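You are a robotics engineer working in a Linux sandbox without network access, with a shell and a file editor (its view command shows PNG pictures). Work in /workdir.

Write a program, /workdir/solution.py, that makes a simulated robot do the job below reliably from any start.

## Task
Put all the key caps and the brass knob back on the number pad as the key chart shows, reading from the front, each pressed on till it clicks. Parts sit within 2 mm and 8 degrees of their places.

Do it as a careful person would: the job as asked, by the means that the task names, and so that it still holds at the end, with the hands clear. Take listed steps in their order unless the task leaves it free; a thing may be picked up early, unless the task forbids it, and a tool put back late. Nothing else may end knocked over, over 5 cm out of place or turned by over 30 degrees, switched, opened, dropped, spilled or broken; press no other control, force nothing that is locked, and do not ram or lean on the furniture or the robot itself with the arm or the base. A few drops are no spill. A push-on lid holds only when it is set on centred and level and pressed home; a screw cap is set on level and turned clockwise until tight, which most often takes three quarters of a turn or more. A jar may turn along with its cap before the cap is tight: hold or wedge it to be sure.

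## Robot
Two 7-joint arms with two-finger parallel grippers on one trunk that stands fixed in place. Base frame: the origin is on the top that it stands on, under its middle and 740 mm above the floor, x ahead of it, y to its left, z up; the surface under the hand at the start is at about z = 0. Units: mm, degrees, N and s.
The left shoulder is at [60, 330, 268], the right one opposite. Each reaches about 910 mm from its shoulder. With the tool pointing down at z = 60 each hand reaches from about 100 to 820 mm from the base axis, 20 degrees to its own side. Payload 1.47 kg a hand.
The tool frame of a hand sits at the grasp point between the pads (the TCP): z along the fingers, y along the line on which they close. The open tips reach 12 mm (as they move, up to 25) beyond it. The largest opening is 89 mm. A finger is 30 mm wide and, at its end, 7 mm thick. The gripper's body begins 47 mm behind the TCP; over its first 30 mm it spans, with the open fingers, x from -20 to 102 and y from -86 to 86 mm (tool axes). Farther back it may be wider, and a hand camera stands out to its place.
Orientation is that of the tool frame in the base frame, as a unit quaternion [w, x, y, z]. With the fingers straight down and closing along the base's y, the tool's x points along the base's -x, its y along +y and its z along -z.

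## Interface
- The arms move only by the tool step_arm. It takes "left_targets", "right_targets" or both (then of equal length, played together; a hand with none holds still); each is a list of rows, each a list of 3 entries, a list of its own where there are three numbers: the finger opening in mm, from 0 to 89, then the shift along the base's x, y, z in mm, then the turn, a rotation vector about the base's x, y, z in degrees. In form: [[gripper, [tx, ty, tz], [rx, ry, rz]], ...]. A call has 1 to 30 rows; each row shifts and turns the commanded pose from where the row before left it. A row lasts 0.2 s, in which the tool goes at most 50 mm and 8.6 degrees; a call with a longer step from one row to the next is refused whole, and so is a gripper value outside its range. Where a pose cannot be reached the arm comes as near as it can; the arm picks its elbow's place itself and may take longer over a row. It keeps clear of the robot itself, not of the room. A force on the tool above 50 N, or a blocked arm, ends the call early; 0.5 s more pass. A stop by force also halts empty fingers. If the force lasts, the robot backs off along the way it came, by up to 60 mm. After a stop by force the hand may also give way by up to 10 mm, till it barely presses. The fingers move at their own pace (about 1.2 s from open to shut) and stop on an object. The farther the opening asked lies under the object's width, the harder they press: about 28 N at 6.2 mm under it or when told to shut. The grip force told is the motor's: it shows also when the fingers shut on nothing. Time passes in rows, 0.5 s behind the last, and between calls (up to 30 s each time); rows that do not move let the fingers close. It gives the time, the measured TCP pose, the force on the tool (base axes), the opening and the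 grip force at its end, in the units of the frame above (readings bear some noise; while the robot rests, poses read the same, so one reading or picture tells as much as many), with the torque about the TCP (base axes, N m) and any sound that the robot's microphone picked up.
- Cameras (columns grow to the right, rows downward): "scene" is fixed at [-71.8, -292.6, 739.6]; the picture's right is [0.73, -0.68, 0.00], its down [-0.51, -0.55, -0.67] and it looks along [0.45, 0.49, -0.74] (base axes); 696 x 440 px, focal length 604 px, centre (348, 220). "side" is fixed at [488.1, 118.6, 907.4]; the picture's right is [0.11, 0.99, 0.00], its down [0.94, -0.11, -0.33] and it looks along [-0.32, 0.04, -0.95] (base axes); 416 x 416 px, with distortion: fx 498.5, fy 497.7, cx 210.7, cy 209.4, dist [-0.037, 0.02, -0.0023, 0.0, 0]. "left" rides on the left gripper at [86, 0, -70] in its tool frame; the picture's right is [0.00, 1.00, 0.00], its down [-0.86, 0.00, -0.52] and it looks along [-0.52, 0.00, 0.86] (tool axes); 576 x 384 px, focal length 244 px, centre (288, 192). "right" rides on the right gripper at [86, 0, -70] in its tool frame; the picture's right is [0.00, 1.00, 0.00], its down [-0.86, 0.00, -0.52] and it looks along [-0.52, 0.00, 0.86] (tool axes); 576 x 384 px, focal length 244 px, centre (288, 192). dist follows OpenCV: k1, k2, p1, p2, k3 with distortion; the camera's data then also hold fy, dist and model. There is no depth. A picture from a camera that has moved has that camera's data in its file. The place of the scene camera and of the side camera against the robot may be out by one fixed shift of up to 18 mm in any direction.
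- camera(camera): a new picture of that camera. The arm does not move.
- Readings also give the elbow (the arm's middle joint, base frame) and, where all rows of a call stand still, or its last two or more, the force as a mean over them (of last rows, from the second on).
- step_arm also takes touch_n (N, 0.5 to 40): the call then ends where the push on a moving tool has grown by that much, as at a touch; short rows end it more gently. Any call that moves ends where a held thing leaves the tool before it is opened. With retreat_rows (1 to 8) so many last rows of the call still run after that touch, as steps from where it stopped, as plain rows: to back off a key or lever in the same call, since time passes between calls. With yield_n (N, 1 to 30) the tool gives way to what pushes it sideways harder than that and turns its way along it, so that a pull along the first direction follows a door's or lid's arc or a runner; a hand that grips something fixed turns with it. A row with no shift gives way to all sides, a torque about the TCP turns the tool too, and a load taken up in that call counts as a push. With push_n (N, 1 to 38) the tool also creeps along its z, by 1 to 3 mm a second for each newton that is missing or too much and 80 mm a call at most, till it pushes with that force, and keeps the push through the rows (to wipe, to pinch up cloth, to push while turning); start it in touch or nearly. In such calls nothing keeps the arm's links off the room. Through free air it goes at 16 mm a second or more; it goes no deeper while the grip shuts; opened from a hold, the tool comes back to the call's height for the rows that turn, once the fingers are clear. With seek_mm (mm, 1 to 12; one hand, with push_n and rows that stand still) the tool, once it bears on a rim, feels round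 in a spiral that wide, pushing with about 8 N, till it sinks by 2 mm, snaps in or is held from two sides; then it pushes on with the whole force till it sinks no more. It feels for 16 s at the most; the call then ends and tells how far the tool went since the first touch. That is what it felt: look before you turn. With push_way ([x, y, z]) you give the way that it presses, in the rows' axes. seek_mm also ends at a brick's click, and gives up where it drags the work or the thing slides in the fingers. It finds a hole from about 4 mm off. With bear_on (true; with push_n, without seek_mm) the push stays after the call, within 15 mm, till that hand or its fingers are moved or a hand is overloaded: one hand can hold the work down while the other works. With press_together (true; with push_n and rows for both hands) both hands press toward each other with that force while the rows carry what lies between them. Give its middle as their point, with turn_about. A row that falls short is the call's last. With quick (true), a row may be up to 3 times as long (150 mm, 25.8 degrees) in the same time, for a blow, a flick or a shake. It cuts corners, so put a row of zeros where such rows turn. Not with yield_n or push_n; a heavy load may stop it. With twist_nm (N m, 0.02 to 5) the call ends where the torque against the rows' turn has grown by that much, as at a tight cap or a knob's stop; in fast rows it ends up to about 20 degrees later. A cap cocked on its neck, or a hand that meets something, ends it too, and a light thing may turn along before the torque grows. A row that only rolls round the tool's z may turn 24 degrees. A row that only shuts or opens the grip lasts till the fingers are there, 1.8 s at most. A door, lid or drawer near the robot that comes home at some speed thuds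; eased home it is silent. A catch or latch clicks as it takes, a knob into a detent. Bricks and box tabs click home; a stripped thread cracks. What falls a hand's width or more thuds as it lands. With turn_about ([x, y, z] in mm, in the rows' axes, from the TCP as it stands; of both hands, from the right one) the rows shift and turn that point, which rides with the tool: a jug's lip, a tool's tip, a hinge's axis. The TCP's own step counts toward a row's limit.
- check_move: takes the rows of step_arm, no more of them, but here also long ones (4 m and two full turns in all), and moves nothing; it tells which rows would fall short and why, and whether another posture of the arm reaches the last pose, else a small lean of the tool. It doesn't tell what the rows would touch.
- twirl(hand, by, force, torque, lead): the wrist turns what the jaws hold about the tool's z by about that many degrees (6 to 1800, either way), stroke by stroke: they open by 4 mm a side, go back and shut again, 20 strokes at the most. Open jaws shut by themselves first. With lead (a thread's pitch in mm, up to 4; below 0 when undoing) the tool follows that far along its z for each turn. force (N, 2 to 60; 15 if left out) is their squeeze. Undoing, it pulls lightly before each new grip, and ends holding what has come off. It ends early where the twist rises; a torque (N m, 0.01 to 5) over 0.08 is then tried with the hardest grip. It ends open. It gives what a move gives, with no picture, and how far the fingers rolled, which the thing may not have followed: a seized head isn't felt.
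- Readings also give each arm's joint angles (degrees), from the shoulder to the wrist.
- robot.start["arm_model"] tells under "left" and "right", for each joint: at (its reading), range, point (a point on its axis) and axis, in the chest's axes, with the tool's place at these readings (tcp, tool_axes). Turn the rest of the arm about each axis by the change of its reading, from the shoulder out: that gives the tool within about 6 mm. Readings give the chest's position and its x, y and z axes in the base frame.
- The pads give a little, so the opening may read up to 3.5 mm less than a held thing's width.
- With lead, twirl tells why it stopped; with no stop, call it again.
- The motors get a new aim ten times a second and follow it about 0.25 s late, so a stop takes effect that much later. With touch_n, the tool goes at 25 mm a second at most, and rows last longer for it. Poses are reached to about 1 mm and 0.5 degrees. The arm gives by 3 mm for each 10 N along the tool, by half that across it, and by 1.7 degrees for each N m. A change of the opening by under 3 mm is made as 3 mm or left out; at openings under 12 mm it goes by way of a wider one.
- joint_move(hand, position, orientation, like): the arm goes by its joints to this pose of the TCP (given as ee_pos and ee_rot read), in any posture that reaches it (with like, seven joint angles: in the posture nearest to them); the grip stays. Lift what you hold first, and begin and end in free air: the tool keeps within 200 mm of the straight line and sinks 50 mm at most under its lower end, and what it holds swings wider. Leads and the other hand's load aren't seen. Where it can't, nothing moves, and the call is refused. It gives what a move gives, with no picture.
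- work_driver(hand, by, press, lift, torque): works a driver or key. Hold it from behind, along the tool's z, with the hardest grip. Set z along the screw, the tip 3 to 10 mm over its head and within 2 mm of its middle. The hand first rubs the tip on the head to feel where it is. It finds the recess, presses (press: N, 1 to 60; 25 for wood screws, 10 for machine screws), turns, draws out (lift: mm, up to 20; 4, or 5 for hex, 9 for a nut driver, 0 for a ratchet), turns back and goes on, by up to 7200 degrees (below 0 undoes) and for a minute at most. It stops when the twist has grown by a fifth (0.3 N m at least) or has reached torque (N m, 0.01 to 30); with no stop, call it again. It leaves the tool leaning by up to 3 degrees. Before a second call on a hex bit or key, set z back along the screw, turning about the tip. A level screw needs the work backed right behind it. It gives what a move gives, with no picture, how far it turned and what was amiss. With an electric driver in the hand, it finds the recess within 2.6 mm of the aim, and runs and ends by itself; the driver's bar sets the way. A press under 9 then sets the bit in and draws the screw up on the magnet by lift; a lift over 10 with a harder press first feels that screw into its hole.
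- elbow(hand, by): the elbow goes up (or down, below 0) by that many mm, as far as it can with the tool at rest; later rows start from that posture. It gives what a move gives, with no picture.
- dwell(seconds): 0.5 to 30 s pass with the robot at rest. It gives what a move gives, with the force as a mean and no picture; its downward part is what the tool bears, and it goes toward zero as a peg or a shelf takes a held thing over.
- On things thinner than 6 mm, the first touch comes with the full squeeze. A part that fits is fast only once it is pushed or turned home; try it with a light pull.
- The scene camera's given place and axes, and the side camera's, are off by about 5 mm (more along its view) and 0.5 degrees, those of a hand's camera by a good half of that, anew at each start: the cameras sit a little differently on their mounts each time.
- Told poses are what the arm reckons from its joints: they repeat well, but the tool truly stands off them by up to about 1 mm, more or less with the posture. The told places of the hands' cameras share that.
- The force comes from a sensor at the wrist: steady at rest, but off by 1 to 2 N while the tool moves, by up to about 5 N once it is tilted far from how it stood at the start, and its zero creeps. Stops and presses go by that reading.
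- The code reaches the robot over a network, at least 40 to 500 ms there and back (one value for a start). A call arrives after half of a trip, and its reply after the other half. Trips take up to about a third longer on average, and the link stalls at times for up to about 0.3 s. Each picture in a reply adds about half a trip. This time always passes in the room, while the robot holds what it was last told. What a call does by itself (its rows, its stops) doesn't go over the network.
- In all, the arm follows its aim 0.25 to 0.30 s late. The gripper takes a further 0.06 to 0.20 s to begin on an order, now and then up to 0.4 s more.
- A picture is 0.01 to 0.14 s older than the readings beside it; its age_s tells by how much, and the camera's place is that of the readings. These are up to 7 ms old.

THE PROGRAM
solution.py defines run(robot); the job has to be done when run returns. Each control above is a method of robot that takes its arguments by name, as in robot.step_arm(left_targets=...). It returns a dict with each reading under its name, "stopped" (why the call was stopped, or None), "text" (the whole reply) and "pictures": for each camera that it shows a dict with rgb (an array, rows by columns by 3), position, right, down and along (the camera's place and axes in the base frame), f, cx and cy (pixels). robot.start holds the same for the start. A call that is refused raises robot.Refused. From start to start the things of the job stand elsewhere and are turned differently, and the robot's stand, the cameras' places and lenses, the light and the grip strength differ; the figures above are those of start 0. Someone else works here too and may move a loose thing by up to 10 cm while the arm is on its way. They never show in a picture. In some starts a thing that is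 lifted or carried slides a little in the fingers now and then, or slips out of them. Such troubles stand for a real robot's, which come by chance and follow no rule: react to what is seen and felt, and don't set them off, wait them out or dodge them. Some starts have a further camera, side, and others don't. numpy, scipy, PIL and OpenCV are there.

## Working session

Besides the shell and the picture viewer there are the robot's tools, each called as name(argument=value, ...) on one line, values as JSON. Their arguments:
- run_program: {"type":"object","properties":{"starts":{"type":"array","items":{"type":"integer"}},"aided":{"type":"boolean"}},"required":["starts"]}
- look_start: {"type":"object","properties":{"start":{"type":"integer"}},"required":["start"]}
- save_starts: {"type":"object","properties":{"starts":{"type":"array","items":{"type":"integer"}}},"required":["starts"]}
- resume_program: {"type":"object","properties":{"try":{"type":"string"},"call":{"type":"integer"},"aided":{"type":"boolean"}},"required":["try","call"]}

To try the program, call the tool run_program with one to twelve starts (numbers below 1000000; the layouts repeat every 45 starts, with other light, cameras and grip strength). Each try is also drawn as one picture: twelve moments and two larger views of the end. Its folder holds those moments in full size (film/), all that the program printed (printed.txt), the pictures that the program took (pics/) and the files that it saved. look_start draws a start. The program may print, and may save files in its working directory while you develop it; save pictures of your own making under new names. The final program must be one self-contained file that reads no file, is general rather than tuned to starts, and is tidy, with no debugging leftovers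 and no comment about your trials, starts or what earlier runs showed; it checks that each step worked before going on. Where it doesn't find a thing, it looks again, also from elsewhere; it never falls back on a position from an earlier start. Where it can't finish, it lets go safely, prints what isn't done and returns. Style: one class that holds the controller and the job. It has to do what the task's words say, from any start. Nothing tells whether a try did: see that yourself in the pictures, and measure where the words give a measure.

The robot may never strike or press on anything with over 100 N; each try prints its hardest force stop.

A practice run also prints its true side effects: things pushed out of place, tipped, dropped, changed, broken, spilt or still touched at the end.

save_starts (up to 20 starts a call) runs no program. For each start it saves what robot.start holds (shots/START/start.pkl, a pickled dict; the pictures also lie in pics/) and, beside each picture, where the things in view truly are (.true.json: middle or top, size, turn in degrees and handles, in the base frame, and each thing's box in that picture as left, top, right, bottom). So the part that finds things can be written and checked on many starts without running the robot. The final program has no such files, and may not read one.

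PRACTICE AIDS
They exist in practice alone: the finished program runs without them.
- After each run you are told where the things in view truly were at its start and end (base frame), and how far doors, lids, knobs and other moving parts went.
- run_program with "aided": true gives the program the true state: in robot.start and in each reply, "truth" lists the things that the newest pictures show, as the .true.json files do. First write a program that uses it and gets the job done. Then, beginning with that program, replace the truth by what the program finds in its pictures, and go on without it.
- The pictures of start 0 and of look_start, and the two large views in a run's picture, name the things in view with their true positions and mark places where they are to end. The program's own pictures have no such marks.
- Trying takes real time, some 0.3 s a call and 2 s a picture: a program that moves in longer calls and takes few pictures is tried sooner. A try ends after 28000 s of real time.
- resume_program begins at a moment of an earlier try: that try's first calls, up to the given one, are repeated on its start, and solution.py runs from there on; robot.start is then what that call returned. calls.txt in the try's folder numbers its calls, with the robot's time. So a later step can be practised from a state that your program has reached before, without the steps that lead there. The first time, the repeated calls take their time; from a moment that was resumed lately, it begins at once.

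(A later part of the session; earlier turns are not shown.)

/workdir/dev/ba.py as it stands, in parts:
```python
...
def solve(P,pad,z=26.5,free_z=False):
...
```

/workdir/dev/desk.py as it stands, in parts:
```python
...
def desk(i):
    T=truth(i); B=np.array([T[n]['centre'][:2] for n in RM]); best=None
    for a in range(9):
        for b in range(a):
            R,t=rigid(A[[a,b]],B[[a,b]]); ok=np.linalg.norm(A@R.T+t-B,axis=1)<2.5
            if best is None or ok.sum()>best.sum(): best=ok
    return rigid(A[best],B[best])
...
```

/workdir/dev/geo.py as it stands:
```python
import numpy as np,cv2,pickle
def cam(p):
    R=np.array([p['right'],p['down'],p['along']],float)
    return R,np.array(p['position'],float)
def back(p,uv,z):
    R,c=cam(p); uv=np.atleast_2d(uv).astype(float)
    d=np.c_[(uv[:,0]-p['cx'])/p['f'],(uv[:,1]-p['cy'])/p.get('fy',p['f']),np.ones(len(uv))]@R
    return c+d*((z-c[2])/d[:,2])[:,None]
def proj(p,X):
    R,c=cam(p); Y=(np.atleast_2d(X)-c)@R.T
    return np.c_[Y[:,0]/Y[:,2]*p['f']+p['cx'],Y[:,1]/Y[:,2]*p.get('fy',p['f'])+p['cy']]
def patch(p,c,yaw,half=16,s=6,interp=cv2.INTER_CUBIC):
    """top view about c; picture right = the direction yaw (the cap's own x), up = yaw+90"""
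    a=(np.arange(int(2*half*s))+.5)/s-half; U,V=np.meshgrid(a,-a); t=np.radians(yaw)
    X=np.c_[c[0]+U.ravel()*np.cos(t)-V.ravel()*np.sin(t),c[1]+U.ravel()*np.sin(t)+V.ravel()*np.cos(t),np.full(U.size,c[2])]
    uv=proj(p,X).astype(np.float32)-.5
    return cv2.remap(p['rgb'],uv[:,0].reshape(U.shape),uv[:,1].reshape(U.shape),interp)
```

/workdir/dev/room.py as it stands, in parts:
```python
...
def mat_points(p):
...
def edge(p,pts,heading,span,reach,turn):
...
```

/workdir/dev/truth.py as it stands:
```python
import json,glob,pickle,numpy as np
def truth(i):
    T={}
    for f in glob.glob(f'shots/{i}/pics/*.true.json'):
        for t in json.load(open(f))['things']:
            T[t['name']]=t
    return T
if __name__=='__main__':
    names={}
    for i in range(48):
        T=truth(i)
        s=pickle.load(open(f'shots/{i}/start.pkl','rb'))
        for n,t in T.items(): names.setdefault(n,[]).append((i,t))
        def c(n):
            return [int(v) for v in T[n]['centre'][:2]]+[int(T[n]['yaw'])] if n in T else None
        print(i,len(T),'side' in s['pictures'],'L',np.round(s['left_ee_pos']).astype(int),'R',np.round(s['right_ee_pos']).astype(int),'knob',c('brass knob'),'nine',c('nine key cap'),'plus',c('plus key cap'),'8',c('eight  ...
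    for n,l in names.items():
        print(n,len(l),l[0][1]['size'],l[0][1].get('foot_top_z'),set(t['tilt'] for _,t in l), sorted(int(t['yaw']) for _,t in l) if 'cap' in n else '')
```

```bash
cd /workdir; cat > dev/plan.py <<'E'
import sys; sys.path.insert(0,'/workdir/dev')
import numpy as np,pickle,time
from scipy.spatial.transform import Rotation
DOWN=np.diag([-1.,1,-1])
def turn(axis,deg): return Rotation.from_euler(axis,deg,degrees=True).as_matrix()
ARM=[(0,52,[(0,0,-250),(0,0,-20),(0,0,0)]),
     (1,56,[(0,0,0),(0,-65,0),(0,-62,130),(0,0,150)]),
     (2,58,[(0,0,190),(52,-22,293),(52,20,293)]),
     (3,58,[(52,55,293),(-25,50,400),(-25,0,410),(-25,0,470)]),
     (4,45,[(-25,0,470),(-25,48,560),(-25,48,636)]),
     (5,43,[(-25,40,636),(-25,-28,636),(-25,0,636),(-101,0,690)]),
     (5,42,[(-101,0,630),(-101,0,730)])]
HAND=[(19,[(88,0,-76)]),(12,[(60,0,-97)]),(22,[(-40,-5,-94),(-40,5,-94)]),(36,[(0,-22,-70),(0,22,-70)]),(38,[(0,-14,-120),(0,14,-120)]),(16,[(0,-52,-52),(0,52,-52)]),(18,[(0,-28,-15),(0,28,-15)]),(16,[(0,-8,12),(0,8,12)])]
class P:
    def __init__(s,start):
        m=start['arm_model']['left']; C=np.array(start['chest axes']).T; o=np.array(start['chest position'])
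        s.limits=np.array(m['range']); s.points=np.array(m['point'])@C.T+o
        s.axes=np.array(m['axis'])@C.T; s.axes/=np.linalg.norm(s.axes,axis=1)[:,None]
        s.tcp=C@m['tcp']+o; s.tool=Rotation.from_matrix(C@np.array(m['tool_axes']).T).as_matrix()
        tcp,tool,pts,ax,_,_=s.forward(-np.array([m['at']])); s.tcp,s.tool,s.points,s.axes=tcp[0],tool[0],pts[0],ax[0]
        B=[]
        for l,r,path in ARM:
            for a,b in zip(path,path[1:]):
                B+=[(l,r,*(s.points[0]+p)) for p in np.linspace(a,b,2+int(np.linalg.norm(np.subtract(a,b))//35))]
        B+=[(6,r,*(s.tcp+s.tool@p)) for r,ps in HAND for p in ps]
        B=np.unique(np.round(B),axis=0); s.link=B[:,0].astype(int); s.rad=B[:,1]; s.ball=B[:,2:]
        s.walls=[]
    def forward(s,q):
        n=len(q); R=np.tile(np.eye(3),(n,1,1)); t=np.zeros((n,3)); out=[]
        for j in range(7):
            p,a=R@s.points[j]+t,R@s.axes[j]
            K=np.cross(np.eye(3),s.axes[j]); th=np.radians(q[:,j,None,None])
            R=R@(np.eye(3)+np.sin(th)*K+(1-np.cos(th))*(K@K)); t=p-R@s.points[j]; out.append((p,a,R,t))
        return (R@s.tcp+t,R@s.tool,*(np.stack(x,1) for x in zip(*out)))
    def inverse(s,pos,rot,q,it=30):
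        q=np.array(q,float)
        for _ in range(it):
            x,R,P,A,_,_=s.forward(q)
            e=np.c_[(pos-x)/300,Rotation.from_matrix(rot@R.transpose(0,2,1)).as_rotvec()]
            J=np.concatenate([np.cross(A,x[:,None]-P)/300,A],2); J[:,4]=0
            d=(J@np.linalg.solve(J.transpose(0,2,1)@J+1e-4*np.eye(6),e[...,None]))[...,0]
            q+=np.degrees(d/np.maximum(1,np.abs(d).max(1)/0.4)[:,None])
        q[:,::2]=(q[:,::2]+180)%360-180
        return q,np.abs(e).max(1)<2e-3
    def clear(s,q):
        _,_,_,_,R,t=s.forward(q); c=np.einsum('nbij,bj->nbi',R[:,s.link],s.ball)+t[:,s.link]
        mv=s.link>1
        w=[(d-c[:,mv]@n-s.rad[mv]).min(1) for n,d in s.walls]
        a,b=s.link<=1,s.link>=5
        own=(np.linalg.norm(c[:,a,None]-c[:,None,b],axis=3)-s.rad[a,None]-s.rad[b]).min((1,2))-20
        return np.array(w+[own]).T
    def postures(s,pos,rot):
        d=pos-s.points[0]; az=-np.degrees(np.arctan2(d[1],d[0])); yaw=np.degrees(np.arctan2(rot[1,0],rot[0,0]))
        S=[]
        for j5 in range(-150,151,15):
            for j6 in(35,-35):
                for j3 in(-50,50):
                    S.append([az-j3,10,j3,140,j5,j6,0])
        S=np.array(S,float); R=s.forward(S)[1]; S[:,6]=yaw-np.degrees(np.arctan2(R[:,1,0],R[:,0,0]))
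        q,ok=s.inverse(pos,rot,S); q=q[ok]
        f=q*[1,-1,1,1,1,1,1]; f[:,[0,2]]=q[:,[0,2]]%360-180; q=np.vstack([q,f])
        q=q[np.unique(np.round(q/3),axis=0,return_index=True)[1]]
        return q[s.margin(q)>0]
    def margin(s,q): return np.minimum(q-s.limits[:,0],s.limits[:,1]-q).min(1)
def scene(i):
    from desk import desk
    from room import mat_points,edge
    st=pickle.load(open(f'/workdir/shots/{i}/start.pkl','rb')); p=P(st); R,t=desk(i)
    n=R@np.array([-.021,1]); d=n@(R@[330,522]+t); p.walls.append((np.r_[n,0],d))
    pic=st['pictures']['left']; pts=np.vstack(mat_points(pic)); _,_,n,d=edge(pic,pts,0,-30,150,16)
    p.walls.append((np.r_[n*.866,-.5],(d-5)*.866))
    return p,R,t
if __name__=='__main__':
    from truth import truth
    np.set_printoptions(suppress=True,precision=0,linewidth=200)
    for i in range(45):
        p,R,t=scene(i); T=truth(i); t0=time.time()
        todo=[(n[:5],np.r_[v['centre'][:2],38],v['yaw']) for n,v in T.items()]
        py=np.degrees(np.arctan2(R[1,0],R[0,0]))
        todo+=[('PAD%d%d'%(a>0,b>0),np.r_[R@[345+a,200+b]+t,62],py) for a in(-40,50) for b in (-30,30)]
        for n,pos,yaw in todo:
            if not n.startswith('PAD') and np.linalg.norm(pos[:2]-[60,330])>300 and ((pos[:2]-t)@R)[1]<400: continue
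            out=[]
            for k in range(4):
                q=p.postures(pos,turn('z',yaw+90*k)@DOWN)
                if not len(q): out.append(-99); continue
                sc=np.minimum(p.clear(q).min(1),p.margin(q)-15); out.append(int(sc.max()))
            if max(out)<10 or (n.startswith('PAD') and sorted(out)[1]<5): print(i,n,'r',int(np.linalg.norm(pos[:2]-[60,330])),'desk',((pos[:2]-t)@R),out)
    print(time.time()-t0)
E
timeout 570 python dev/plan.py
```

```text
0 lock  r 256 desk [306.18 408.05] [0, 0, 0, 0]
0 plus  r 190 desk [240.81 398.79] [5, 5, 5, 5]
0 four  r 197 desk [247.87 353.29] [9, 9, 9, 7]
1 enter r 183 desk [273.87 102.27] [6, 6, 6, 6]
1 PAD00 r 188 desk [305. 170.] [8, 8, 8, 8]
1 PAD01 r 188 desk [305. 230.] [8, 8, 8, 8]
2 nine  r 416 desk [364.1  474.02] [-11, -45, -16, -9]
2 five  r 184 desk [274.69  55.79] [7, 7, 7, 7]
2 enter r 167 desk [274.35 101.96] [3, -5, 3, 3]
2 PAD00 r 195 desk [305. 170.] [9, 9, 9, 9]
3 lock  r 243 desk [294.94 414.55] [-1, 0, 0, 0]
3 plus  r 186 desk [241.52 388.34] [7, 7, 7, 7]
3 four  r 196 desk [252.53 343.58] [9, 9, 9, 6]
4 plus  r 180 desk [211.4  397.79] [6, 6, 6, 0]
4 four  r 156 desk [216.67 352.39] [1, -12, 1, 1]
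5 lock  r 191 desk [276.93 408.66] [-7, -7, -7, -7]
5 nine  r 258 desk [341.91 425.21] [1, 1, 1, -7]
5 plus  r 125 desk [213.01 393.05] [-13, -53, -13, -6]
5 four  r 135 desk [224.63 348.37] [-2, -21, -2, -3]
5 six k r 198 desk [288.56 363.97] [9, 9, 9, 7]
6 lock  r 241 desk [294.4  430.53] [-15, -1, -4, -1]
6 times r 295 desk [370.78 406.72] [8, 8, 8, 8]
6 nine  r 304 desk [357.08 451.51] [5, 8, 5, -32]
6 plus  r 190 desk [247.75 407.79] [8, 8, 8, 7]
6 four  r 165 desk [245.39 366.75] [3, -13, 3, 3]
7 lock  r 242 desk [334.06 410.12] [0, 0, -5, 0]
7 plus  r 187 desk [269.21 419.23] [-10, -10, -10, -12]
7 four  r 163 desk [262.42 373.34] [3, -6, 3, 3]
8 nine  r 376 desk [350.5  456.02] [2, 5, 2, -34]
8 enter r 170 desk [273.69 102.07] [4, 4, 4, 4]
8 PAD00 r 191 desk [305. 170.] [8, 8, 8, 8]
9 brass r 185 desk [276.24  10.22] [7, 7, 7, 7]
9 five  r 178 desk [274.8   56.46] [6, 3, 6, 6]
9 enter r 176 desk [265.54 105.32] [5, 5, 5, 5]
10 lock  r 246 desk [267.69 422.8 ] [-6, 0, -3, 0]
10 plus  r 201 desk [218.36 424.61] [-9, -9, -9, -11]
10 four  r 169 desk [200.1  379.89] [4, -7, 4, 4]
11 brass r 178 desk [275.77  10.31] [5, 5, 5, 5]
11 five  r 167 desk [275.33  56.48] [3, -4, 3, 3]
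11 enter r 167 desk [273.82 101.73] [3, -10, 3, 3]
12 lock  r 227 desk [301.39 406.32] [8, 8, 8, -3]
12 nine  r 288 desk [369.45 407.32] [2, 7, 7, 7]
12 plus  r 169 desk [237.04 395.21] [4, 4, 4, 1]
12 four  r 150 desk [243.71 350.  ] [0, -24, 0, 0]
13 lock  r 249 desk [318.47 452.75] [0, -26, 0, 0]
13 plus  r 194 desk [262.94 441.05] [-26, -10, -11, -10]
13 four  r 174 desk [256.48 406.29] [-8, -8, -8, -8]
13 six k r 225 desk [312.26 399.96] [2, 3, 2, 2]
14 brass r 155 desk [276.23   9.91] [1, 1, 1, 1]
14 divid r 196 desk [341.    57.93] [9, 9, 9, 9]
14 five  r 133 desk [275.25  56.43] [-2, -18, -2, -2]
14 one k r 191 desk [339.89 103.45] [8, 8, 8, 8]
14 enter r 125 desk [274.14 101.96] [-14, -53, -14, -7]
14 PAD00 r 171 desk [305. 170.] [5, 5, 5, 5]
15 lock  r 275 desk [326. 401.] [4, 4, 3, 4]
15 plus  r 214 desk [261. 404.] [-4, -4, -4, -4]
16 enter r 170 desk [259.15 108.49] [4, 4, 4, 4]
17 lock  r 280 desk [326.79 428.42] [-5, 5, 0, 5]
17 plus  r 226 desk [262.86 444.01] [-27, -4, -7, -4]
17 four  r 200 desk [251.24 399.32] [1, 1, 1, 1]
18 lock  r 227 desk [268.66 414.68] [-3, -3, -3, -3]
18 nine  r 279 desk [321.09 410.3 ] [5, 5, 5, 4]
18 plus  r 147 desk [189.61 398.18] [0, -31, 0, 0]
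18 four  r 152 desk [193.79 352.36] [0, -14, 0, 0]
19 lock  r 241 desk [262.75 434.76] [-21, 0, -3, 0]
19 times r 292 desk [337.16 403.98] [7, 7, 7, 7]
19 nine  r 303 desk [326.63 449.16] [5, 8, 5, -32]
19 plus  r 182 desk [197.86 420.26] [-6, 0, 0, -11]
19 four  r 163 desk [208.39 375.09] [3, -12, 3, 3]
20 lock  r 242 desk [285.36 413.75] [0, 0, -3, 0]
20 plus  r 180 desk [219.62 418.78] [-14, -14, -14, -14]
20 four  r 179 desk [226.08 381.21] [6, 6, 2, 6]
21 plus  r 264 desk [285.16 423.7 ] [-9, 2, 2, 2]
22 lock  r 267 desk [333.92 431.71] [3, -15, 3, 1]
22 plus  r 196 desk [238.92 432.19] [-1, -3, -1, -1]
22 four  r 168 desk [251.63 376.13] [3, 3, 3, 3]
23 lock  r 282 desk [335.79 435.63] [-6, 5, 0, 5]
23 plus  r 233 desk [274.44 460.49] [-39, -3, -7, -3]
23 four  r 201 desk [257.01 417.85] [-9, -8, -10, -9]
24 plus  r 283 desk [302.85 433.16] [-17, 6, 2, 6]
25 brass r 174 desk [276.23  10.05] [5, 5, 5, -1]
25 five  r 172 desk [275.01  56.08] [4, -5, 4, 4]
25 enter r 181 desk [273.8  102.11] [6, 6, 6, 6]
26 lock  r 269 desk [309.42 415.27] [3, 3, 1, 3]
26 plus  r 225 desk [262.18 435.72] [-9, -4, -6, -4]
26 four  r 195 desk [237.64 379.04] [9, 9, 9, 9]
27 lock  r 287 desk [367.72 435.76] [-18, 7, 1, 7]
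27 plus  r 235 desk [302.65 436.21] [-21, -2, -7, -2]
27 PAD01 r 189 desk [305. 230.] [8, 8, 8, 8]
28 brass r 172 desk [276.02   9.96] [4, 4, 4, 4]
28 nine  r 393 desk [313.83 456.69] [0, 3, 0, -36]
28 five  r 150 desk [275.16  56.05] [0, -2, 0, 0]
28 enter r 141 desk [274.3  102.14] [-1, -37, -1, -1]
28 PAD00 r 182 desk [305. 170.] [7, 7, 7, 7]
29 lock  r 230 desk [249.64 409.21] [-3, -3, -3, -3]
29 nine  r 299 desk [317.34 424.25] [9, 9, -7, 9]
29 plus  r 164 desk [183.27 408.42] [-9, -9, -9, -9]
29 four  r 176 desk [198.53 372.97] [-2, 5, 5, 5]
30 lock  r 291 desk [335.04 409.71] [7, 7, 3, 7]
30 plus  r 229 desk [270.69 420.52] [-5, -3, -4, -3]
31 brass r 159 desk [275.86  10.08] [2, 2, 2, -15]
31 five  r 158 desk [275.21  56.09] [2, -19, 2, 2]
31 enter r 169 desk [273.57 102.1 ] [4, 2, 4, 4]
32 lock  r 286 desk [329.89 444.49] [6, 2, 6, -23]
32 plus  r 206 desk [245.79 448.1 ] [-33, -8, -9, -8]
32 four  r 188 desk [237.35 402.7 ] [1, 1, 1, 1]
33 five  r 193 desk [275.26  56.24] [8, 9, 8, 8]
33 enter r 181 desk [273.76 102.22] [6, 3, 6, 6]
34 lock  r 278 desk [329.97 415.51] [4, 5, 1, 5]
34 plus  r 221 desk [264.71 426.05] [-11, -5, -8, -4]
35 lock  r 196 desk [234.43 408.42] [-2, -2, -2, -2]
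35 times r 265 desk [312.13 397.63] [5, 5, 5, 5]
35 nine  r 262 desk [297.36 429.87] [2, 2, 2, -11]
35 plus  r 131 desk [171.45 387.96] [-7, -43, -6, -3]
35 four  r 130 desk [185.83 344.68] [-6, -39, -5, -3]
35 six k r 196 desk [248.81 365.14] [9, 9, 9, 9]
36 lock  r 237 desk [307.83 419.21] [-4, 2, 2, -1]
36 nine  r 298 desk [371.37 436.25] [9, 7, 9, -17]
36 plus  r 178 desk [244.29 402.17] [5, 5, 5, 3]
36 four  r 159 desk [255.85 358.12] [2, -15, 2, 2]
36 PAD01 r 188 desk [305. 230.] [8, 8, 8, 8]
37 plus  r 288 desk [227.81 429.81] [-16, 7, 7, 7]
37 enter r 193 desk [273.79 102.22] [9, 8, 8, 9]
38 lock  r 258 desk [321.76 411.9 ] [1, 1, 0, 1]
38 plus  r 207 desk [256.   417.65] [-4, 1, 1, -7]
38 four  r 178 desk [252.3  371.78] [5, 5, 5, 5]
39 lock  r 294 desk [326.33 434.54] [-12, 8, 3, 8]
39 plus  r 256 desk [261.84 449.03] [-33, 0, 0, 0]
40 lock  r 263 desk [318.09 443.  ] [2, -6, 1, 2]
40 times r 295 desk [365.88 403.11] [8, 8, 8, 4]
40 nine  r 315 desk [369.37 455.47] [0, 4, 0, -38]
40 plus  r 188 desk [239.67 431.71] [-17, -11, -11, -11]
40 four  r 183 desk [249.87 399.32] [0, 0, 0, 0]
40 six k r 243 desk [313.06 398.56] [3, 3, 3, 3]
41 nine  r 294 desk [334.84 419.84] [8, 6, 8, -3]
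41 plus  r 177 desk [204.89 396.83] [5, 5, 5, 2]
41 four  r 154 desk [213.35 351.22] [1, -16, 1, 1]
42 lock  r 235 desk [262.09 418.47] [-3, 4, 4, -2]
42 nine  r 299 desk [323.64 442.09] [9, 7, 9, -22]
42 plus  r 174 desk [200.55 394.85] [5, 5, 5, 3]
42 four  r 160 desk [216.6  352.48] [2, -17, 2, 2]
43 plus  r 275 desk [280.52 461.27] [-42, -5, -1, -5]
43 four  r 234 desk [266.77 417.27] [-1, 6, 6, -2]
44 brass r 180 desk [276.15  10.09] [6, 6, 6, 6]
44 five  r 165 desk [274.93  56.11] [3, -1, 3, 3]
44 enter r 144 desk [254.87 112.46] [0, 0, 0, -25]
0.9512197971343994
```

```bash
cd /workdir; grep -n -i "leant" -B3 runs/007_start0/printed.txt | cut -c1-330 | head -20; cat > dev/plan2.py <<'E'
from plan import *
from truth import truth
np.set_printoptions(suppress=True,precision=0,linewidth=200)
def who(p,q):
    _,_,_,_,R,t=p.forward(np.atleast_2d(q).astype(float)); c=np.einsum('nbij,bj->nbi',R[:,p.link],p.ball)+t[:,p.link]
    n,d=p.walls[0]; w=(d-c[0]@n-p.rad); return [int(w[p.link==l].min()) for l in range(7)]
p,R,t=scene(0)
for q in ([54,-15,-17,156,-7,39,-175],[-27,40,84,131,-51,56,-134],[38,-19,0,148,0,50,-146],[36,-19,0,163,0,36,-148],[32,-17,5,157,2,39,-148]): print(q,who(p,q),p.clear(np.array([q],float)))
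for i,n in [(0,'lock'),(3,'lock'),(7,'plus'),(13,'plus'),(20,'plus'),(40,'plus'),(32,'plus'),(5,'plus'),(14,'enter'),(2,'nine'),(29,'plus')]:
    p,R,t=scene(i); v=truth(i)[n+' key cap']; pos=np.r_[v['centre'][:2],38]
    print(i,n,'shoulder desk',(p.points[0,:2]-t)@R,'rR',int(np.linalg.norm(pos[:2]-[60,-330])))
    for lean in(0,10,20):
        best=(-99,)
        for k in range(4):
          for sg in({lean,-lean}):
            rot=turn('z',v['yaw']+90*k)@DOWN@turn('y',sg); q=p.postures(pos-[0,0,25]-25*rot[:,2],rot)
            if not len(q): continue
            sc=np.minimum(p.clear(q).min(1),p.margin(q)-15); j=sc.argmax()
            if sc[j]>best[0]: best=(int(sc[j]),k,sg,q[j],who(p,q[j]),p.clear(q)[j])
        print('   ',lean,*best)
E
cd dev; sed -i "s#f'shots/#f'/workdir/shots/#" truth.py; python plan2.py
```

```text
28-t 45.4 l cmd [312.1 135.6  53.5] at [312.1, 135.6, 53.5] F [0.1, -0.1, 0.6] op 0.0 22.8 q [32, -7, 5, 159, 1, 28, -148] ["stopped in row 7 (left hand): the force on the tool changed by as much as was asked; the commanded pose now lies on the row's line, as far along as the tool got"]
29-t 47.0 l cmd [312.1 135.6  53.5] at [312.1, 135.6, 53.5] F [0.1, 0.0, 0.6] op 0.0 22.1 q [32, -7, 5, 159, 1, 28, -148] 
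30-t 48.0 l cmd [311.8 136.2 100. ] at [311.1, 136.5, 99.6] F [0.1, -0.3, 0.0] op 26.0 0.0 q [32, -17, 5, 157, 2, 39, -148] 
31:t 49.7 l cmd [316.2 129.   99.3] at [316.2, 129.0, 99.3] F [-0.2, 0.0, 0.0] op 26.0 0.1 q [54, -15, -17, 156, -7, 39, -175] ['the left forearm leant on something, up to 71 N', 'hardest press of base, trunk or arm so far: 45 N', 'stops so far: 1', 'stopped in row 6 (left hand): the arm was blocked; the commanded pose is now th
32:t 52.0 l cmd [320. -20.  90.] at [320.0, -18.7, 90.7] F [0.0, -0.2, 0.2] op 26.0 0.1 q [62, 6, -8, 134, 1, 39, -166] ['the left forearm leant on something, up to 14 N', 'hardest press of base, trunk or arm so far: 45 N', 'stops so far: 1']
33:t 54.8 l cmd [321.8 -13.9  93.3] at [321.8, -13.9, 93.3] F [0.3, -0.2, 0.2] op 26.0 0.2 q [-27, 40, 84, 131, -51, 56, -134] ['the left forearm leant on something, up to 29 N', 'hardest press of base, trunk or arm so far: 45 N', 'stops so far: 2', 'stopped in row 3 (left hand): the arm was blocked (forearm on something outside
34:t 55.7 l cmd [320.3 -15.4  94.4] at [320.3, -15.4, 94.4] F [0.0, -0.2, 0.4] op 26.0 0.1 q [-27, 40, 85, 131, -51, 56, -135] ['the left forearm leant on something, up to 39 N', 'hardest press of base, trunk or arm so far: 45 N', 'stops so far: 3', 'stopped in row 2 (left hand): the arm was blocked (forearm on something outside
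35:t 56.5 l cmd [319.3 -16.3  95.1] at [319.3, -16.3, 95.1] F [0.2, -0.1, 0.2] op 26.0 0.1 q [-28, 40, 85, 131, -51, 56, -135] ['the left forearm leant on something, up to 32 N', 'hardest press of base, trunk or arm so far: 45 N', 'stops so far: 4', 'stopped in row 2 (left hand): the arm was blocked (forearm on something outside
36:t 57.5 l cmd [319.1 -17.1  96. ] at [319.1, -17.1, 96.0] F [0.3, -0.1, 0.0] op 26.0 0.2 q [-28, 40, 85, 131, -51, 56, -135] ['the left forearm leant on something, up to 38 N', 'hardest press of base, trunk or arm so far: 45 N', 'stops so far: 5', 'stopped in row 2 (left hand): the arm was blocked (forearm on something outside
37:t 58.4 l cmd [316.3 -18.9  98.1] at [316.3, -18.9, 98.1] F [0.1, -0.1, 0.2] op 26.0 0.0 q [-28, 40, 86, 132, -51, 56, -135] ['the left forearm leant on something, up to 42 N', 'hardest press of base, trunk or arm so far: 45 N', 'stops so far: 6', 'stopped in row 2 (left hand): the arm was blocked (forearm on something outside
[54, -15, -17, 156, -7, 39, -175] [86, 53, 32, 3, 156, 193, 247] [[  3.44 143.68 141.9 ]]
[-27, 40, 84, 131, -51, 56, -134] [86, 31, 11, -5, 202, 337, 387] [[ -5.04 127.42 166.3 ]]
[38, -19, 0, 148, 0, 50, -146] [86, 55, 38, 9, 167, 207, 259] [[  9.37 163.09 182.35]]
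[36, -19, 0, 163, 0, 36, -148] [86, 57, 39, 9, 141, 172, 221] [[  9.76 158.68 107.79]]
[32, -17, 5, 157, 2, 39, -148] [86, 62, 51, 21, 157, 190, 239] [[ 21.61 149.26 136.42]]
0 lock shoulder desk [ 51.87 377.83] rR 709
    0 0 3 0 [113.08  61.88 -97.63 165.12  75.    64.82 -58.58] [86, 62, 239, 241, 103, 70, 45] [45.45 93.3  61.44]
    10 18 2 -10 [-100.46  -34.29   95.51  147.18 -135.    -35.59   40.17] [86, 64, 183, 138, 92, 43, 72] [ 43.93 115.73  66.66]
    20 19 2 -20 [ -90.66  -45.55   95.17  146.03 -135.    -37.21   50.46] [86, 75, 215, 206, 154, 99, 94] [ 94.39 114.97  70.68]
3 lock shoulder desk [ 57.41 364.27] rR 744
    0 0 1 0 [ 101.81  103.66  -93.29  166.7    90.    104.05 -108.48] [99, 82, 274, 262, 109, 63, 53] [ 53.53 167.24  51.91]
    10 19 3 10 [  61.71   38.92  -79.66  143.26 -135.    -44.05  -98.07] [99, 95, 199, 127, 60, 19, 39] [ 19.14 167.9  119.86]
    20 25 1 -20 [-115.9   -52.78  102.28  136.39 -135.    -53.22   88.36] [100, 67, 230, 178, 99, 54, 71] [ 54.4  131.81 104.42]
7 plus shoulder desk [104.43 330.15] rR 769
    0 -10 0 0 [ 59.66 -13.98 -77.54 158.19 150.   -28.16 -87.56] [135, 99, 33, -10, 55, 46, -4] [-10.36 162.12  60.92]
    10 3 2 -10 [ 13.08  -5.35 -16.64 162.91 150.   -23.2  107.23] [135, 127, 100, 65, 134, 89, 60] [ 60.19 163.79  46.49]
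    20 2 3 -20 [ 91.45  68.61 -93.62 163.33  60.    75.83 -72.02] [135, 127, 305, 271, 117, 69, 38] [ 38.4  100.53  74.99]
13 plus shoulder desk [ 92.86 346.15] rR 779
    0 -10 1 0 [ 95.22 108.2  -91.18 176.43  90.   108.24  94.98] [118, 104, 291, 249, 98, 36, 11] [ 11.83 212.84   1.64]
    10 4 2 -10 [ 16.5   -4.1  -23.38 161.35 150.   -23.36 106.88] [118, 111, 82, 47, 111, 67, 38] [ 38.41 199.99  54.31]
    20 4 3 -20 [ 86.87  68.47 -93.01 161.83  60.    75.8  -71.94] [118, 114, 289, 249, 94, 45, 15] [ 15.64 134.3   82.92]
20 plus shoulder desk [ 47.95 363.8 ] rR 720
    0 -14 0 0 [120.13 109.68 -90.12 179.65  90.   109.69  20.5 ] [100, 67, 254, 250, 102, 57, -5] [ -5.54 200.66 -14.8 ]
    10 3 2 -10 [-132.18    4.37  146.59  162.13  150.    -25.37  122.14] [100, 44, 68, 34, 131, 89, 59] [ 34.09 201.19  11.71]
    20 3 2 -20 [ 99.43   6.87 -69.58 162.18 150.   -25.33 137.9 ] [100, 90, 116, 102, 203, 119, 81] [ 81.53 201.21  34.17]
40 plus shoulder desk [ 78.89 332.61] rR 766
    0 -11 1 0 [101.25 108.88 -90.77 177.75  90.   108.9  110.61] [132, 118, 303, 258, 108, 45, 21] [ 21.12 217.03  -5.24]
    10 5 2 -10 [ 49.94  -3.3  -52.05 160.2  150.   -25.78 122.49] [132, 121, 89, 53, 117, 76, 46] [ 46.9  203.6   47.74]
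    20 5 2 -20 [  86.65   32.81  -97.18  160.14 -150.    -25.84   58.32] [132, 128, 228, 169, 120, 69, 68] [ 68.49 199.72  43.07]
32 plus shoulder desk [ 50.3  382.39] rR 729
    0 -8 1 0 [111.39 107.15 -91.85 174.05  90.   107.25  99.59] [81, 60, 250, 231, 79, 29, 5] [  5.34 180.54  13.65]
    10 7 2 -10 [-100.86    2.24  112.86  158.17  150.    -24.6   111.57] [81, 54, 50, 15, 102, 60, 30] [ 15.65 171.84   7.83]
    20 7 3 -20 [-78.62 -68.24  87.73 158.8   60.    77.06 -68.56] [81, 77, 251, 235, 84, 42, 10] [ 10.75 107.38  34.16]
5 plus shoulder desk [ 90.34 364.57] rR 705
    0 -6 3 0 [ 105.02   20.15 -137.28  170.49 -150.    -27.85  135.92] [100, 74, 150, 54, 43, 4, 59] [  4.55 205.64  -6.39]
    10 -4 3 -10 [  68.61   19.13  -97.07  161.47 -150.    -34.94  139.7 ] [100, 96, 148, 54, 39, -4, 56] [ -4.35 183.4   14.03]
    20 -6 3 -20 [ 106.84   66.77 -102.08  172.49   60.     82.43  -44.47] [100, 73, 257, 245, 97, 63, 54] [ 54.03 162.51  27.9 ]
14 enter shoulder desk [148.75  99.08] rR 690
    0 -7 3 0 [  50.    -20.13  -42.67  170.53  150.    -27.81 -134.81] [367, 318, 268, 236, 373, 375, 350] [236.5  140.28  -7.09]
    10 4 3 -10 [  86.19  -19.23  -82.97  161.51  150.    -34.88 -138.87] [367, 313, 256, 224, 361, 375, 350] [224.57 117.78  13.44]
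    20 10 3 -20 [ -76.98   40.56   82.22  155.62  135.    -51.3  -121.81] [367, 272, 182, 156, 328, 375, 350] [156.82  96.74  31.48]
2 nine shoulder desk [112.   141.94] rR 1035
    0 -9 3 0 [-156.58  -93.61   86.09  132.8    90.     95.32  134.75] [323, 262, 409, 225, 88, 5, -9] [ -9.92  90.27 147.39]
    10 8 3 -10 [-148.47  -74.56   92.8   141.83   90.     69.27  132.74] [323, 267, 428, 260, 128, 32, 8] [  8.22  93.64 111.25]
    20 26 3 -20 [  87.02  -22.34 -127.77  138.78  105.    -24.44   87.44] [323, 262, 163, 83, 130, 58, 26] [ 26.85  94.61 191.87]
29 plus shoulder desk [ 22.52 371.21] rR 697
    0 -9 0 0 [  98.08   15.09 -117.14  162.65 -150.    -27.6  -142.95] [92, 85, 124, 34, 34, -9, 3] [ -9.78 224.72  26.88]
    10 2 2 -10 [ 62.43  -5.46 -39.92 163.4  150.   -26.9  134.33] [92, 76, 58, 25, 139, 99, 69] [ 25.74 224.84  23.29]
    20 4 2 -20 [ 79.6    4.8  -42.77 161.61 150.   -28.62 148.81] [92, 88, 101, 90, 205, 129, 91] [ 90.43 223.67  21.39]
```

```bash
cd /workdir; python - <<'E'
import sys; sys.path.insert(0,'dev')
from geo import *
np.set_printoptions(suppress=True,precision=0,linewidth=200)
S=[pickle.load(open(f'shots/{i}/start.pkl','rb')) for i in range(45)]
for h in('left','right'):
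    A=np.array([s[h+'_ee_pos'] for s in S]); Q=np.array([s[h+'_joint angles'] for s in S]); print(h,A.min(0),A.max(0),Q.min(0),Q.max(0),{tuple(s[h+'_ee_rot']) for s in S})
A=np.array([s['pictures']['scene']['position'] for s in S]); print(A.min(0),A.max(0))
print([ (i,np.round(s['pictures']['side']['position']).tolist()) for i,s in enumerate(S) if 'side' in s['pictures']])
print(back(S[0]['pictures']['scene'],[[230,420],[260,390]],0))
ims=[cv2.resize(S[i]['pictures'][c]['rgb'][:,:,::-1],(520,330)) for i,c in[(11,'scene'),(24,'side'),(31,'scene'),(0,'side'),(20,'scene'),(13,'scene')]]
cv2.imwrite('dev/a.png',np.vstack([np.hstack(ims[:3]),np.hstack(ims[3:])]))
E
```

```text
left [ 66. 310. 248.] [433. 731. 353.] [-95. -66.  -6. 114.  -4.  69.  91.] [-33. -15.  51. 156.  48. 109. 160.] {(0.001, 0.001, 1.0, 0.0), (0.0, 0.0, 1.0, 0.0), (0.0, 0.001, 1.0, 0.0), (0.0, 0.001, 1.0, 0.001), (0.0, 0.0, 1.0, 0.001), (-0.001, -0.001, 1.0, 0.0), (-0.001, 0.001, 1.0, -0.001), (0.0, -0.001, 1.0, 0.001), (0.003, -0.001, 1.0, -0.001), (0.001, -0.001, 1.0, 0.001), (0.0, 0.0, 1.0, -0.001), (-0.001, 0.001, 1.0, 0.001), (0.001, 0.0, 1.0, 0.0)}
right [ 385. -330.  246.] [541.  83. 352.] [  16.  -42.  -51.   81.  -32.   68. -149.] [  77.   23.   25.  114.    1.   94. -128.] {(0.001, 0.001, 1.0, 0.0), (0.0, 0.0, 1.0, 0.0), (0.0, 0.001, 1.0, 0.0), (0.0, 0.001, 1.0, 0.001), (0.0, 0.0, 1.0, 0.001), (-0.001, 0.003, 1.0, 0.002), (0.0, 0.001, 1.0, -0.001), (0.0, -0.001, 1.0, 0.0), (-0.001, 0.001, 1.0, 0.0), (0.0, 0.0, 1.0, -0.001), (-0.001, 0.0, 1.0, 0.0), (0.001, 0.0, 1.0, 0.0)}
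[-215. -561.  395.] [ 534.  529. 1021.]
[(0, [488.0, 119.0, 907.0]), (1, [428.0, -492.0, 307.0]), (2, [434.0, 587.0, 968.0]), (3, [556.0, 278.0, 1273.0]), (4, [492.0, 283.0, 947.0]), (5, [652.0, -796.0, 529.0]), (6, [464.0, 288.0, 928.0]), (7, [464.0, 97.0, 919.0]), (8, [377.0, -405.0, 446.0]), (9, [131.0, -439.0, 499.0]), (10, [247.0, 277.0, 966.0]), (11, [383.0, 161.0, 1050.0]), (12, [413.0, 154.0, 912.0]), (13, [481.0, 201.0, 914.0]), (14, [280.0, 388.0, 1056.0]), (15, [490.0, 402.0, 890.0]), (16, [117.0, 420.0, 987.0]), (17, [354.0, -644.0, 923.0]), (18, [438.0, 148.0, 952.0]), (19, [-219.0, -188.0, 659.0]), (20, [24.0, -34.0, 906.0]), (21, [390.0, 347.0, 928.0]), (22, [501.0, -633.0, 797.0]), (23, [457.0, 197.0, 955.0]), (24, [-33.0, -75.0, 1203.0]), (25, [302.0, 277.0, 1083.0]), (26, [495.0, 144.0, 900.0]), (27, [326.0, 329.0, 938.0]), (28, [368.0, 626.0, 962.0]), (29, [456.0, 122.0, 922.0]), (30, [302.0, -932.0, 394.0]), (31, [312.0, -413.0, 422.0]), (32, [-152.0, -301.0, 661.0]), (33, [67.0, 605.0, 977.0]), (34, [498.0, 306.0, 889.0]), (35, [356.0, -714.0, 829.0]), (36, [371.0, 308.0, 984.0]), (37, [204.0, -10.0, 963.0]), (38, [376.0, 263.0, 951.0]), (39, [245.0, 119.0, 970.0]), (40, [-50.0, -5.0, 1242.0]), (41, [212.0, 13.0, 978.0]), (42, [379.0, 242.0, 940.0]), (43, [-418.0, -561.0, 384.0]), (44, [265.0, 581.0, 994.0])]
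[[37. 46.  0.]
 [90. 52.  0.]]
```

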